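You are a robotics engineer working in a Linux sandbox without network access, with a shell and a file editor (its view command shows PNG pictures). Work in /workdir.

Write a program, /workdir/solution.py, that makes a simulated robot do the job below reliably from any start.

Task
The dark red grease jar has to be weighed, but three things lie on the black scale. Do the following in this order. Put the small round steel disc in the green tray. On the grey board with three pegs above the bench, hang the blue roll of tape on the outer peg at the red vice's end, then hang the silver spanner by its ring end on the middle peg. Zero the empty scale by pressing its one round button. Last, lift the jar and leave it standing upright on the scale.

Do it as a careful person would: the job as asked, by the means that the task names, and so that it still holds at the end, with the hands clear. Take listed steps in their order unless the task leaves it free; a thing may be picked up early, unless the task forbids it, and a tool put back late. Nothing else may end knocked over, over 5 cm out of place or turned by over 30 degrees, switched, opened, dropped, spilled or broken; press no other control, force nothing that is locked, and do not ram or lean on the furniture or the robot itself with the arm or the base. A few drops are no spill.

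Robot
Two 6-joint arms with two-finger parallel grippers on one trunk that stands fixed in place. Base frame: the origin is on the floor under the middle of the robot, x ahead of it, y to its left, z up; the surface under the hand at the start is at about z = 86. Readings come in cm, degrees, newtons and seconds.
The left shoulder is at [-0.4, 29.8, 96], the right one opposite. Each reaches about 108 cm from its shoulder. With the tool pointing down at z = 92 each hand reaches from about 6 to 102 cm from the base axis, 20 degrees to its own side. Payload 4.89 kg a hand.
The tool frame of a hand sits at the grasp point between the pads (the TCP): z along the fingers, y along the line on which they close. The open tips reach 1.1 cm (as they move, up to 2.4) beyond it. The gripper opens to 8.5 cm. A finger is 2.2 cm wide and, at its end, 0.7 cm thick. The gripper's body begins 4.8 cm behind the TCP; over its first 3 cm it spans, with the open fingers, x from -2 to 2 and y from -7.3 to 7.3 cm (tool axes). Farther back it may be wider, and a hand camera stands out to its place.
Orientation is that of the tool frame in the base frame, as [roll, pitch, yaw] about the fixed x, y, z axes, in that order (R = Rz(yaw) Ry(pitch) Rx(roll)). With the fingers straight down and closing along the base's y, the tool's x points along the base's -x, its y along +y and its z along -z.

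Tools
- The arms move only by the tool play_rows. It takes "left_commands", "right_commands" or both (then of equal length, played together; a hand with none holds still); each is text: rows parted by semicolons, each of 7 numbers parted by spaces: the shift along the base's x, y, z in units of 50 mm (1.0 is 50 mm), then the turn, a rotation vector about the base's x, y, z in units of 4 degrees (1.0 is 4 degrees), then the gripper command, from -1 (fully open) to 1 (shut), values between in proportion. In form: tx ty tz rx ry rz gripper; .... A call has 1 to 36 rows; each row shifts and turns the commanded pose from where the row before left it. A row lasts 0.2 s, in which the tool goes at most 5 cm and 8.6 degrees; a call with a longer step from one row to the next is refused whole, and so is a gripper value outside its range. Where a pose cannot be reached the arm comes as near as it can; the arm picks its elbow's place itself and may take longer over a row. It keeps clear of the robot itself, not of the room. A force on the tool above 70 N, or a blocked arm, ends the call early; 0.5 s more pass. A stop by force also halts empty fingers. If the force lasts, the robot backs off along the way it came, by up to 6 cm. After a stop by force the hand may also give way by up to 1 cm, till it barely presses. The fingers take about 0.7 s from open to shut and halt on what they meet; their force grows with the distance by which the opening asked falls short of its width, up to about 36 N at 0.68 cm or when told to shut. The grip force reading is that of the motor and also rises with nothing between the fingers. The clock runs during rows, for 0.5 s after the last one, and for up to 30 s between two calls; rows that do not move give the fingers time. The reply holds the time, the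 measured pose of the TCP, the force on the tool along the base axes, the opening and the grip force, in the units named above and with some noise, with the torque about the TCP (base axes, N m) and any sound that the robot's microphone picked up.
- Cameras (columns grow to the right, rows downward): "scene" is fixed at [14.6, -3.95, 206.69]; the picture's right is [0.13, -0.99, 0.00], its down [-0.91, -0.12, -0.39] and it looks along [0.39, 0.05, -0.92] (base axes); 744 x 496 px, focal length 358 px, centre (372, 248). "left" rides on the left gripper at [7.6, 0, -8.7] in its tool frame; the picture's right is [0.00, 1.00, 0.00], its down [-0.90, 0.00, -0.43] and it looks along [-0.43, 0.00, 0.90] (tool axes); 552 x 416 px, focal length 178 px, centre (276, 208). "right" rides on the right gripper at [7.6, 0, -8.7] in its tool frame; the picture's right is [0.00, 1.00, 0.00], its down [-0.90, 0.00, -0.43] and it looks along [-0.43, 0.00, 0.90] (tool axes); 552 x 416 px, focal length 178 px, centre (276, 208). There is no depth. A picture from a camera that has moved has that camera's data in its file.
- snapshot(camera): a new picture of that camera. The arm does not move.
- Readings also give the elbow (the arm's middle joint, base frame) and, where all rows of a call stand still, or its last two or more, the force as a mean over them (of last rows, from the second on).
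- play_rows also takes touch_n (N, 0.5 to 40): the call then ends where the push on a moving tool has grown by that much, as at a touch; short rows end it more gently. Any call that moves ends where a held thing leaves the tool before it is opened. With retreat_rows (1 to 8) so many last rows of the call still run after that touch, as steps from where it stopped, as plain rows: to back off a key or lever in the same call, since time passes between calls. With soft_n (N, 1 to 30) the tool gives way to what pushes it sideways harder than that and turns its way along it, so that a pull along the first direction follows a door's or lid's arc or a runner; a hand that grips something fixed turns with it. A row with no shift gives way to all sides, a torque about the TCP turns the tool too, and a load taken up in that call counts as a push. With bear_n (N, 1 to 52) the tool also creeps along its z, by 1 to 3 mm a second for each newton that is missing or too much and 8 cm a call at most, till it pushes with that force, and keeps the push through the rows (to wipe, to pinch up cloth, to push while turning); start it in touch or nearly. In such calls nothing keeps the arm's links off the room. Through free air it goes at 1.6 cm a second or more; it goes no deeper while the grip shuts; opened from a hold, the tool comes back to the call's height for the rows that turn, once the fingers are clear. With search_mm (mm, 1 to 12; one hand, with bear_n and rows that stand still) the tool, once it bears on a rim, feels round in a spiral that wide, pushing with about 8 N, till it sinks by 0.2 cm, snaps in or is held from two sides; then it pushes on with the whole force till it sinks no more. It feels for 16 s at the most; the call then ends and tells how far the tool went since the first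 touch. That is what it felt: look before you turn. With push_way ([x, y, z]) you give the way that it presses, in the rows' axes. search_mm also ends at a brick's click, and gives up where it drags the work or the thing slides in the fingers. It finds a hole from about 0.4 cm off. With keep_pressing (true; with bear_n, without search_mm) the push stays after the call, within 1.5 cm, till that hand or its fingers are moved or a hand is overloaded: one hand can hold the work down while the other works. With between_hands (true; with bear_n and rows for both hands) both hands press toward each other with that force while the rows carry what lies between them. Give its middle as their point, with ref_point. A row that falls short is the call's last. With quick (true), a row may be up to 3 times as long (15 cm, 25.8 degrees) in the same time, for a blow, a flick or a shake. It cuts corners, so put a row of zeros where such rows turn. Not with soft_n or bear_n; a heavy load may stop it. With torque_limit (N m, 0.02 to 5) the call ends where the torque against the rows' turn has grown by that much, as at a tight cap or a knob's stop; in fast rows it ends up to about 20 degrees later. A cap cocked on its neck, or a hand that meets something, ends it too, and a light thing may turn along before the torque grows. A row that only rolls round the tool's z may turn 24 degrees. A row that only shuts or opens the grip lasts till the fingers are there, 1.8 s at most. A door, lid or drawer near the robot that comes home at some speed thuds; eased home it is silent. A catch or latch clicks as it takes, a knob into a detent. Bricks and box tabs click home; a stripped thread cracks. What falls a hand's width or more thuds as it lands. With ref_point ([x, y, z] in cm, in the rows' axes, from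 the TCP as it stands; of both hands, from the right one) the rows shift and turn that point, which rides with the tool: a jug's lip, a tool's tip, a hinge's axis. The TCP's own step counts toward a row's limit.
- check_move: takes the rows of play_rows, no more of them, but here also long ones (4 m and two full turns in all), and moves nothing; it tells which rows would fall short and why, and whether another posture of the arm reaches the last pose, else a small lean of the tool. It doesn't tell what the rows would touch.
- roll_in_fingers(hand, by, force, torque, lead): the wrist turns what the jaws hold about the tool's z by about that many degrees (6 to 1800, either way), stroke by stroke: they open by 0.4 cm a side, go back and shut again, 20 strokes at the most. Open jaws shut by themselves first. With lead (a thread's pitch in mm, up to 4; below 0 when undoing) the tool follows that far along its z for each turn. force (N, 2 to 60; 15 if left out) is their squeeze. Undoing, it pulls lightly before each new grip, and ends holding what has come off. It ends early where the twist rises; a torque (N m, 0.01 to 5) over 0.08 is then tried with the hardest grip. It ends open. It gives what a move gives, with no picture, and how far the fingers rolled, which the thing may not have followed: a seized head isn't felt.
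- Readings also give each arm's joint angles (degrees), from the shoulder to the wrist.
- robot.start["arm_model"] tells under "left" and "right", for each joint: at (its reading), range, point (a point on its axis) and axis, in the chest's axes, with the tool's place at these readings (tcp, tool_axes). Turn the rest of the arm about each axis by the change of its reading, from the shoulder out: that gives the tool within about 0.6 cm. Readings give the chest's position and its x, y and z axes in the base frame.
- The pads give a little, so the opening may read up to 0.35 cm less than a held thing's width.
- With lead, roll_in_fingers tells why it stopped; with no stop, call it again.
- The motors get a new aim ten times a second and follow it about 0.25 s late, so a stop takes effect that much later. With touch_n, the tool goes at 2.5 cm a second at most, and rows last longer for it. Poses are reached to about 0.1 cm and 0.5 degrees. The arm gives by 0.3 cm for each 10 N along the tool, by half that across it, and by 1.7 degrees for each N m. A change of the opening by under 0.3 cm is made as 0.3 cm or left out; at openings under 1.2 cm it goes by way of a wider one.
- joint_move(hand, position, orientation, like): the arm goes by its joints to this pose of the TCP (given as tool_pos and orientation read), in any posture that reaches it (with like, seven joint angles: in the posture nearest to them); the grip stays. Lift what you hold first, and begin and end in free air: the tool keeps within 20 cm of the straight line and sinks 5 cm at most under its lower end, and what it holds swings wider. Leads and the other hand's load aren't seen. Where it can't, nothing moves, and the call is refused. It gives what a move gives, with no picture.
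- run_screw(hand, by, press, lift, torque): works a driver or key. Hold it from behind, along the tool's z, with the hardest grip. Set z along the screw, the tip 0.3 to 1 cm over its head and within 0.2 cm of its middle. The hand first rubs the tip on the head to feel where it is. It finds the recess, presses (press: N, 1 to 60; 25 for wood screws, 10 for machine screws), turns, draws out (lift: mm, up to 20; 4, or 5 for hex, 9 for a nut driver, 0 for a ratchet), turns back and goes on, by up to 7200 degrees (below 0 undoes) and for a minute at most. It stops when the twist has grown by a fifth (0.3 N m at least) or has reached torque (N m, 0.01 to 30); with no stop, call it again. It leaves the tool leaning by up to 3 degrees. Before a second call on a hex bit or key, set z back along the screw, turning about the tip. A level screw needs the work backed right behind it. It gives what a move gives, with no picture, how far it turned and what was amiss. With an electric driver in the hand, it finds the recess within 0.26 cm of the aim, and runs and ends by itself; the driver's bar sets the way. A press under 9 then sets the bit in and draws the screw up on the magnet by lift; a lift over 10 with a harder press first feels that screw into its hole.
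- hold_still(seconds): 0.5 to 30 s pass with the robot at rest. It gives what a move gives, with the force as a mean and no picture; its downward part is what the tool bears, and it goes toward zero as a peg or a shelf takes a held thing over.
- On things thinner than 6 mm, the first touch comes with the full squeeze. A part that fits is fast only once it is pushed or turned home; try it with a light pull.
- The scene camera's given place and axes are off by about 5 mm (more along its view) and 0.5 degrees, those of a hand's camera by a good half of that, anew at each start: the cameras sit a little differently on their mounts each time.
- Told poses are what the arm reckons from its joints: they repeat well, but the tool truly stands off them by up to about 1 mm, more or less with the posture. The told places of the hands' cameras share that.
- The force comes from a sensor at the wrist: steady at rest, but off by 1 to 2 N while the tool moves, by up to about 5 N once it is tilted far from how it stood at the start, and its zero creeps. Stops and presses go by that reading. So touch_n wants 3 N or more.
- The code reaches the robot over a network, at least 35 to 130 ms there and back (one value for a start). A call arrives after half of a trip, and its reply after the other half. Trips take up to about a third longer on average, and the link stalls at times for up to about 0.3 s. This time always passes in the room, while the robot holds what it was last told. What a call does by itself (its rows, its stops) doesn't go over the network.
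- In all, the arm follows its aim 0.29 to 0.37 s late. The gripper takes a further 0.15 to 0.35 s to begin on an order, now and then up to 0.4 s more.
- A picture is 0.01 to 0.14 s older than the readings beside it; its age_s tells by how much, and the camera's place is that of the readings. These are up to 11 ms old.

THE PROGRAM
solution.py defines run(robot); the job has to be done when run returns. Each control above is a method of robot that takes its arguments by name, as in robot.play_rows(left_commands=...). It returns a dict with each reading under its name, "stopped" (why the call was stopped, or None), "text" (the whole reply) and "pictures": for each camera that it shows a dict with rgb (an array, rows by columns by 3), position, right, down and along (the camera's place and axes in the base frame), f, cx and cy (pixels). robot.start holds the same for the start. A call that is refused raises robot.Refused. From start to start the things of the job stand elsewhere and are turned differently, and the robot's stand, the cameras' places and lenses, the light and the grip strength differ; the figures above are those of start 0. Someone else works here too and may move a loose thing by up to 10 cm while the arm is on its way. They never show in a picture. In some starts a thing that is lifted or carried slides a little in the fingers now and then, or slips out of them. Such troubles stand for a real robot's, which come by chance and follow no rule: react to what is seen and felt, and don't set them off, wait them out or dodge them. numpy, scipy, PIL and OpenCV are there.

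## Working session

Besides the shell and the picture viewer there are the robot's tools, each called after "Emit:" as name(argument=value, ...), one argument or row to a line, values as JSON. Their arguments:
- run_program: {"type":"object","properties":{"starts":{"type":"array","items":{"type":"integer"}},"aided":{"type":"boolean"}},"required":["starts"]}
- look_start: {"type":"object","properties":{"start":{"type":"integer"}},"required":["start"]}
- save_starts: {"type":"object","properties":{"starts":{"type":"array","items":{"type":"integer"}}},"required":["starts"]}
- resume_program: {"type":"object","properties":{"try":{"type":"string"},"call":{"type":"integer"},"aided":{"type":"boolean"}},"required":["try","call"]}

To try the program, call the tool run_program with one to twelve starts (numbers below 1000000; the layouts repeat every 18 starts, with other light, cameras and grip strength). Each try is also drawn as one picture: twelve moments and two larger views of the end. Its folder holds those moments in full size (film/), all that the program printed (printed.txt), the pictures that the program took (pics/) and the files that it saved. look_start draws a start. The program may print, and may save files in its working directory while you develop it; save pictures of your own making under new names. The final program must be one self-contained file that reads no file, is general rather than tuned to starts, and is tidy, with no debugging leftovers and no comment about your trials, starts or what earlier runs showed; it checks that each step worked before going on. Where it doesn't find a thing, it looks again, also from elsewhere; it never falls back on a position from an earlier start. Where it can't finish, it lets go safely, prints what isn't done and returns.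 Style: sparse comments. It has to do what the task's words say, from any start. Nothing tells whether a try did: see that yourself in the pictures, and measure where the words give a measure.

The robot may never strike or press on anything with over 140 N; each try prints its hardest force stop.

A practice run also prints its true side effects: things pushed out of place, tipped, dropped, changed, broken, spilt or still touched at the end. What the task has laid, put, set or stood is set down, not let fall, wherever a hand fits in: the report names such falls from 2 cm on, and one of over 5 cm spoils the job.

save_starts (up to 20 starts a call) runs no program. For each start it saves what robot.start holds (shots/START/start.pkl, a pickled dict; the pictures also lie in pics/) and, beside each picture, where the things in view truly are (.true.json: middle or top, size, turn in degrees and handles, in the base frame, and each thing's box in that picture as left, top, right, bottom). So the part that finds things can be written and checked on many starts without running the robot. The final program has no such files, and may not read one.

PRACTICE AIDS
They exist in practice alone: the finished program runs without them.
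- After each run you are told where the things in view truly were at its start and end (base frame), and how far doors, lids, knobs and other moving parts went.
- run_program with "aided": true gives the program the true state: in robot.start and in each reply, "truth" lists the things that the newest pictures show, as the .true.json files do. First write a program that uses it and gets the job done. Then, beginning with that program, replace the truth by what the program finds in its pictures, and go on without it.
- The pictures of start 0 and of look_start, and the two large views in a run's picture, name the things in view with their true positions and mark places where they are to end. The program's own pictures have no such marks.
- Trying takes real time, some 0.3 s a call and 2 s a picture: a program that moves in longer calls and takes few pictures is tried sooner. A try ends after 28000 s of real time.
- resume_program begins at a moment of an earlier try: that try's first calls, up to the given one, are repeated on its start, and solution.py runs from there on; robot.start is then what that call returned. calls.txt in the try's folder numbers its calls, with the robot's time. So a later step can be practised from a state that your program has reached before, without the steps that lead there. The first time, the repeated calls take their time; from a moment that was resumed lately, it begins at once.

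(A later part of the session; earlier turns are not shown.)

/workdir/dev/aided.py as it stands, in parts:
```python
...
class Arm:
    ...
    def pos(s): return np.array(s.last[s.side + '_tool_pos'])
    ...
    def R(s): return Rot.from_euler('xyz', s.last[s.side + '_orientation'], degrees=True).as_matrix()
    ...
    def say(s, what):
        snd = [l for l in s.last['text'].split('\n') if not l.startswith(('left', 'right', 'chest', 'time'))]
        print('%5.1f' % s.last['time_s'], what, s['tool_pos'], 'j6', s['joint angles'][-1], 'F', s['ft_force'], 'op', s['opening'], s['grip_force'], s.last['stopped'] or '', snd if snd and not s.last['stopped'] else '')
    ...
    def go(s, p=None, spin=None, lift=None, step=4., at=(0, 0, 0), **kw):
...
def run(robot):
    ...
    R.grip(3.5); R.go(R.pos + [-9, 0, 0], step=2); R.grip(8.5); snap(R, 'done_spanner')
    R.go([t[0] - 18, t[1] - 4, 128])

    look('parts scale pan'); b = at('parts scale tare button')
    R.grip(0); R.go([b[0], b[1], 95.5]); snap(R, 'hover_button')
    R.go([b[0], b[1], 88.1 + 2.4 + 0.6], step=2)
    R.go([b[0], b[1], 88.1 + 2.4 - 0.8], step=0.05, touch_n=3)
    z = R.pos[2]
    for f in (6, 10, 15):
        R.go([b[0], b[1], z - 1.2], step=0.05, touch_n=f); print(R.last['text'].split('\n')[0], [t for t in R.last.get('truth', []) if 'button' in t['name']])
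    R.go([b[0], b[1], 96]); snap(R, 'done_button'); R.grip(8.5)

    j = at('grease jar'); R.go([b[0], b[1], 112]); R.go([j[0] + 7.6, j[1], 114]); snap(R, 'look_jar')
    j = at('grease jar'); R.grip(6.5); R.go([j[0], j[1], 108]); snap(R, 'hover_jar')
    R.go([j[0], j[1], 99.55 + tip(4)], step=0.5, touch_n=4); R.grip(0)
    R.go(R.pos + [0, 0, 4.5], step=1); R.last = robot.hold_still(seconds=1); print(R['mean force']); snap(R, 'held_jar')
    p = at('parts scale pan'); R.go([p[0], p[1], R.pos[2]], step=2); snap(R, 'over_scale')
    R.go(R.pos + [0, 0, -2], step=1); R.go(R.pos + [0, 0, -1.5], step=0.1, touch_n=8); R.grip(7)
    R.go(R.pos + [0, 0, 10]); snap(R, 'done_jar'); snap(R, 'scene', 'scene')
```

View /tmp/v.png

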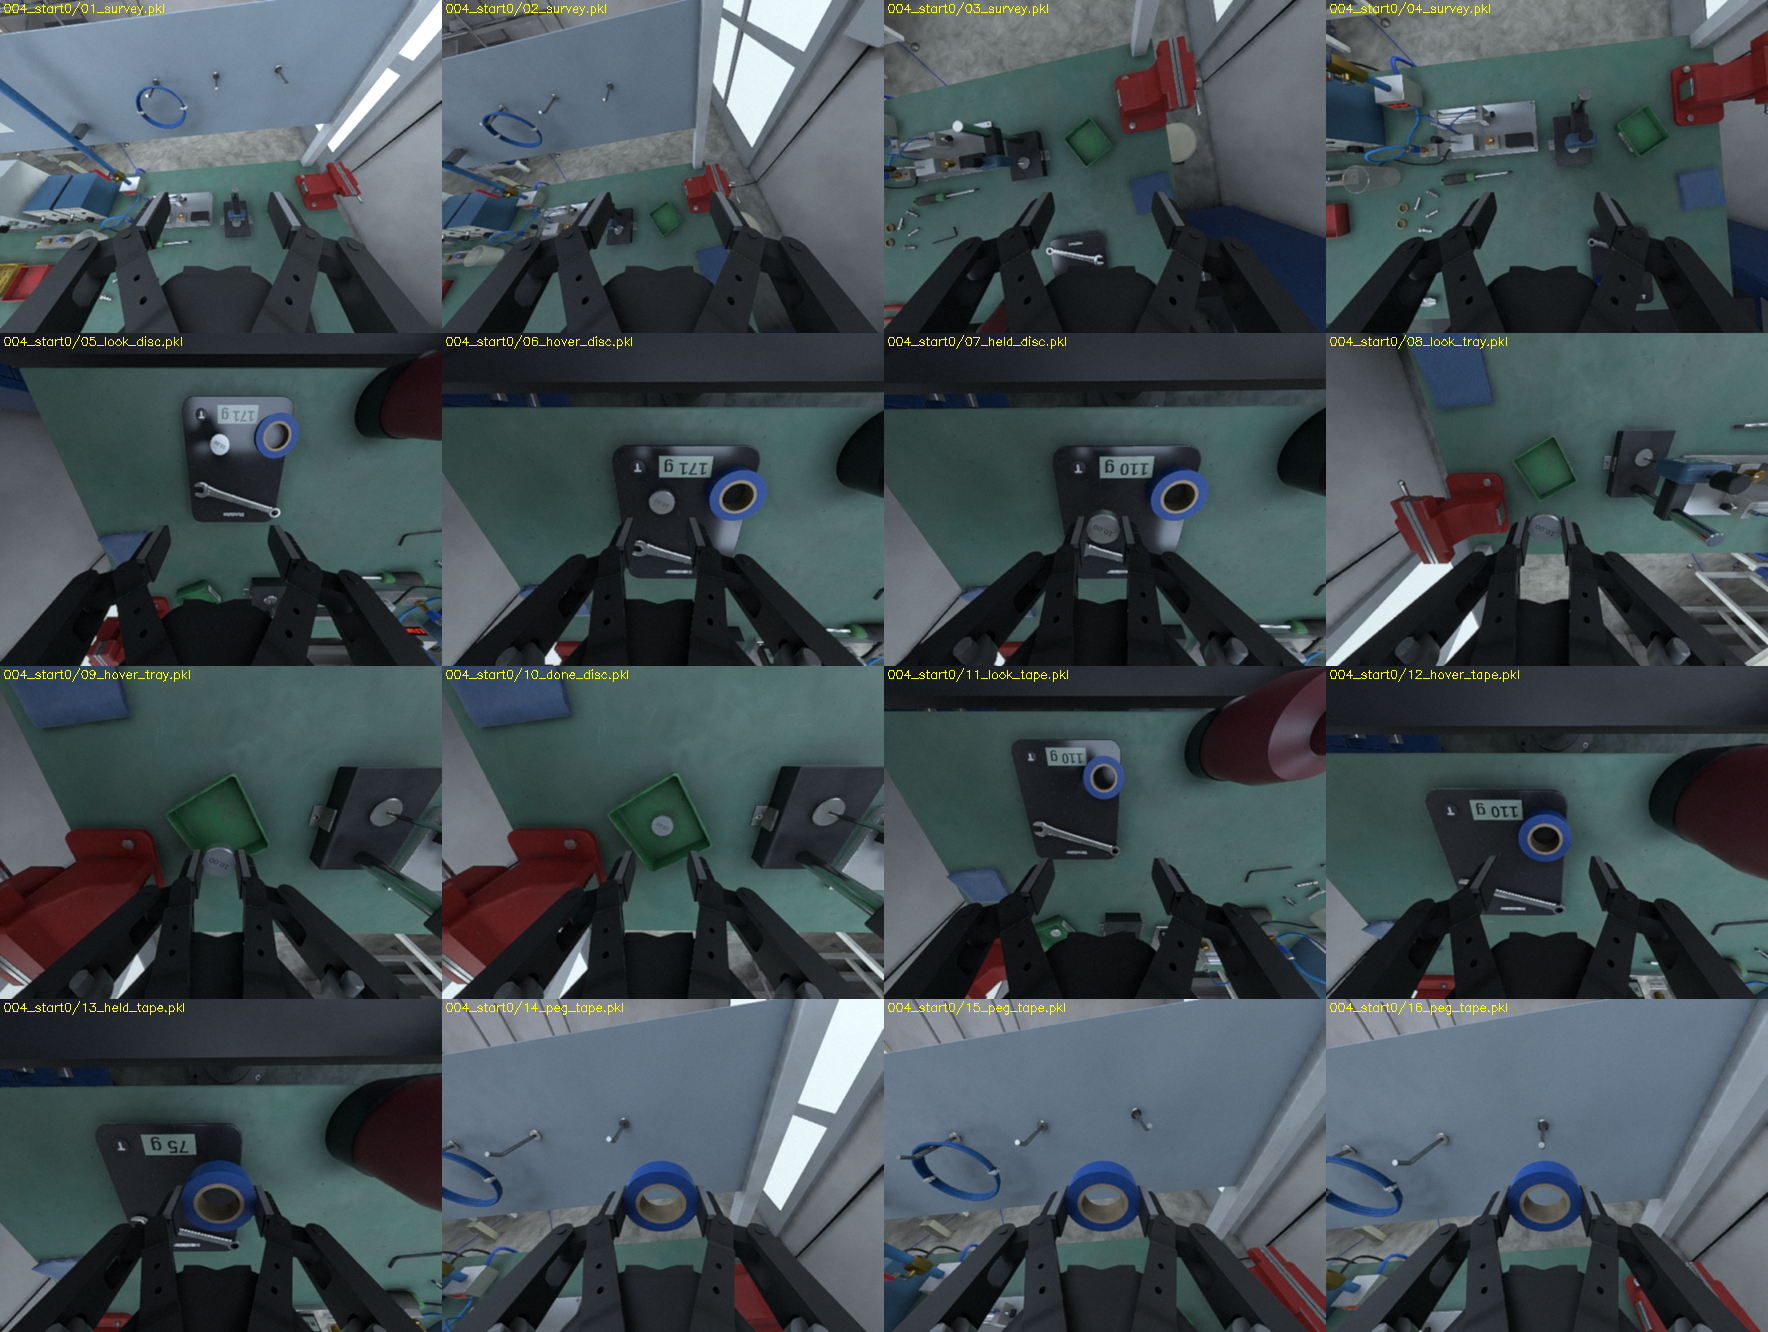

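View /tmp/v1.png

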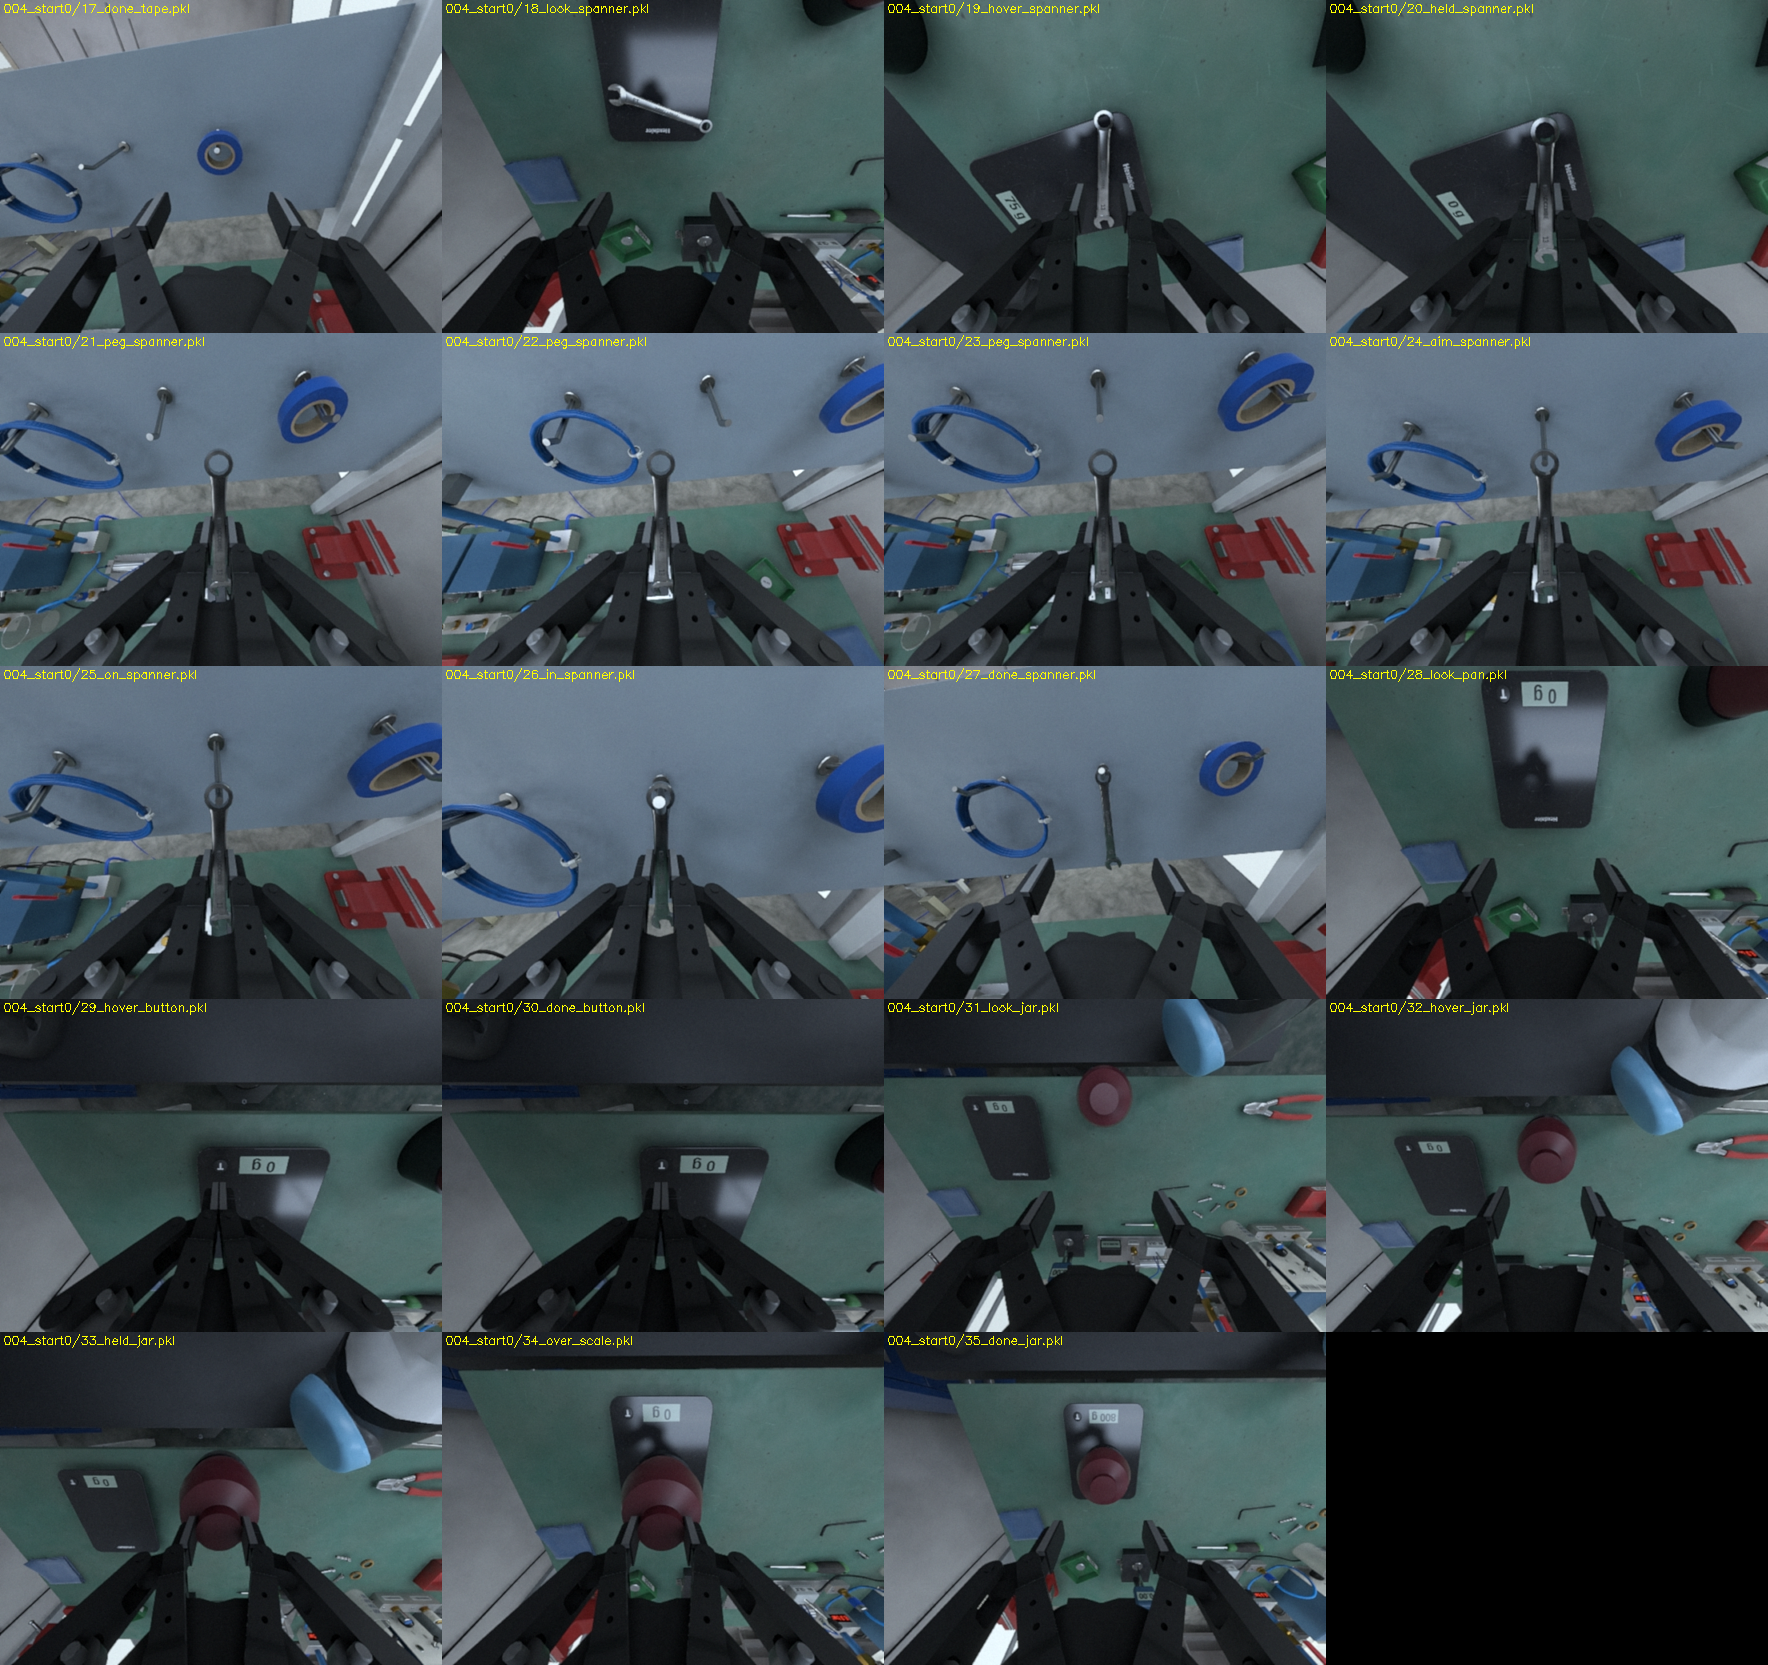

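```bash
cd /workdir; python3 - <<'EOF'
s=open('dev/aided.py').read()
a=s.index("    for f in (6, 10, 15):"); b=s.index("    R.go([b[0], b[1], 96])")
s=s[:a]+"""    for f in (5, 10, 20):
        R.last = robot.play_rows(right_commands=';'.join(['0 0 0 0 0 0 1'] * 5), bear_n=f, keep_pressing=True); R.say('bear'); print('BUTTON', f, z, R.pos[2], [t['now'] for t in R.last.get('truth', []) if 'button' in t['name']])
"""+s[b:]
s+="    print(' ' * 1500)\n"
open('dev/aided.py','w').write(s)
EOF
cp dev/aided.py solution.py
```

```text
(no output)
```

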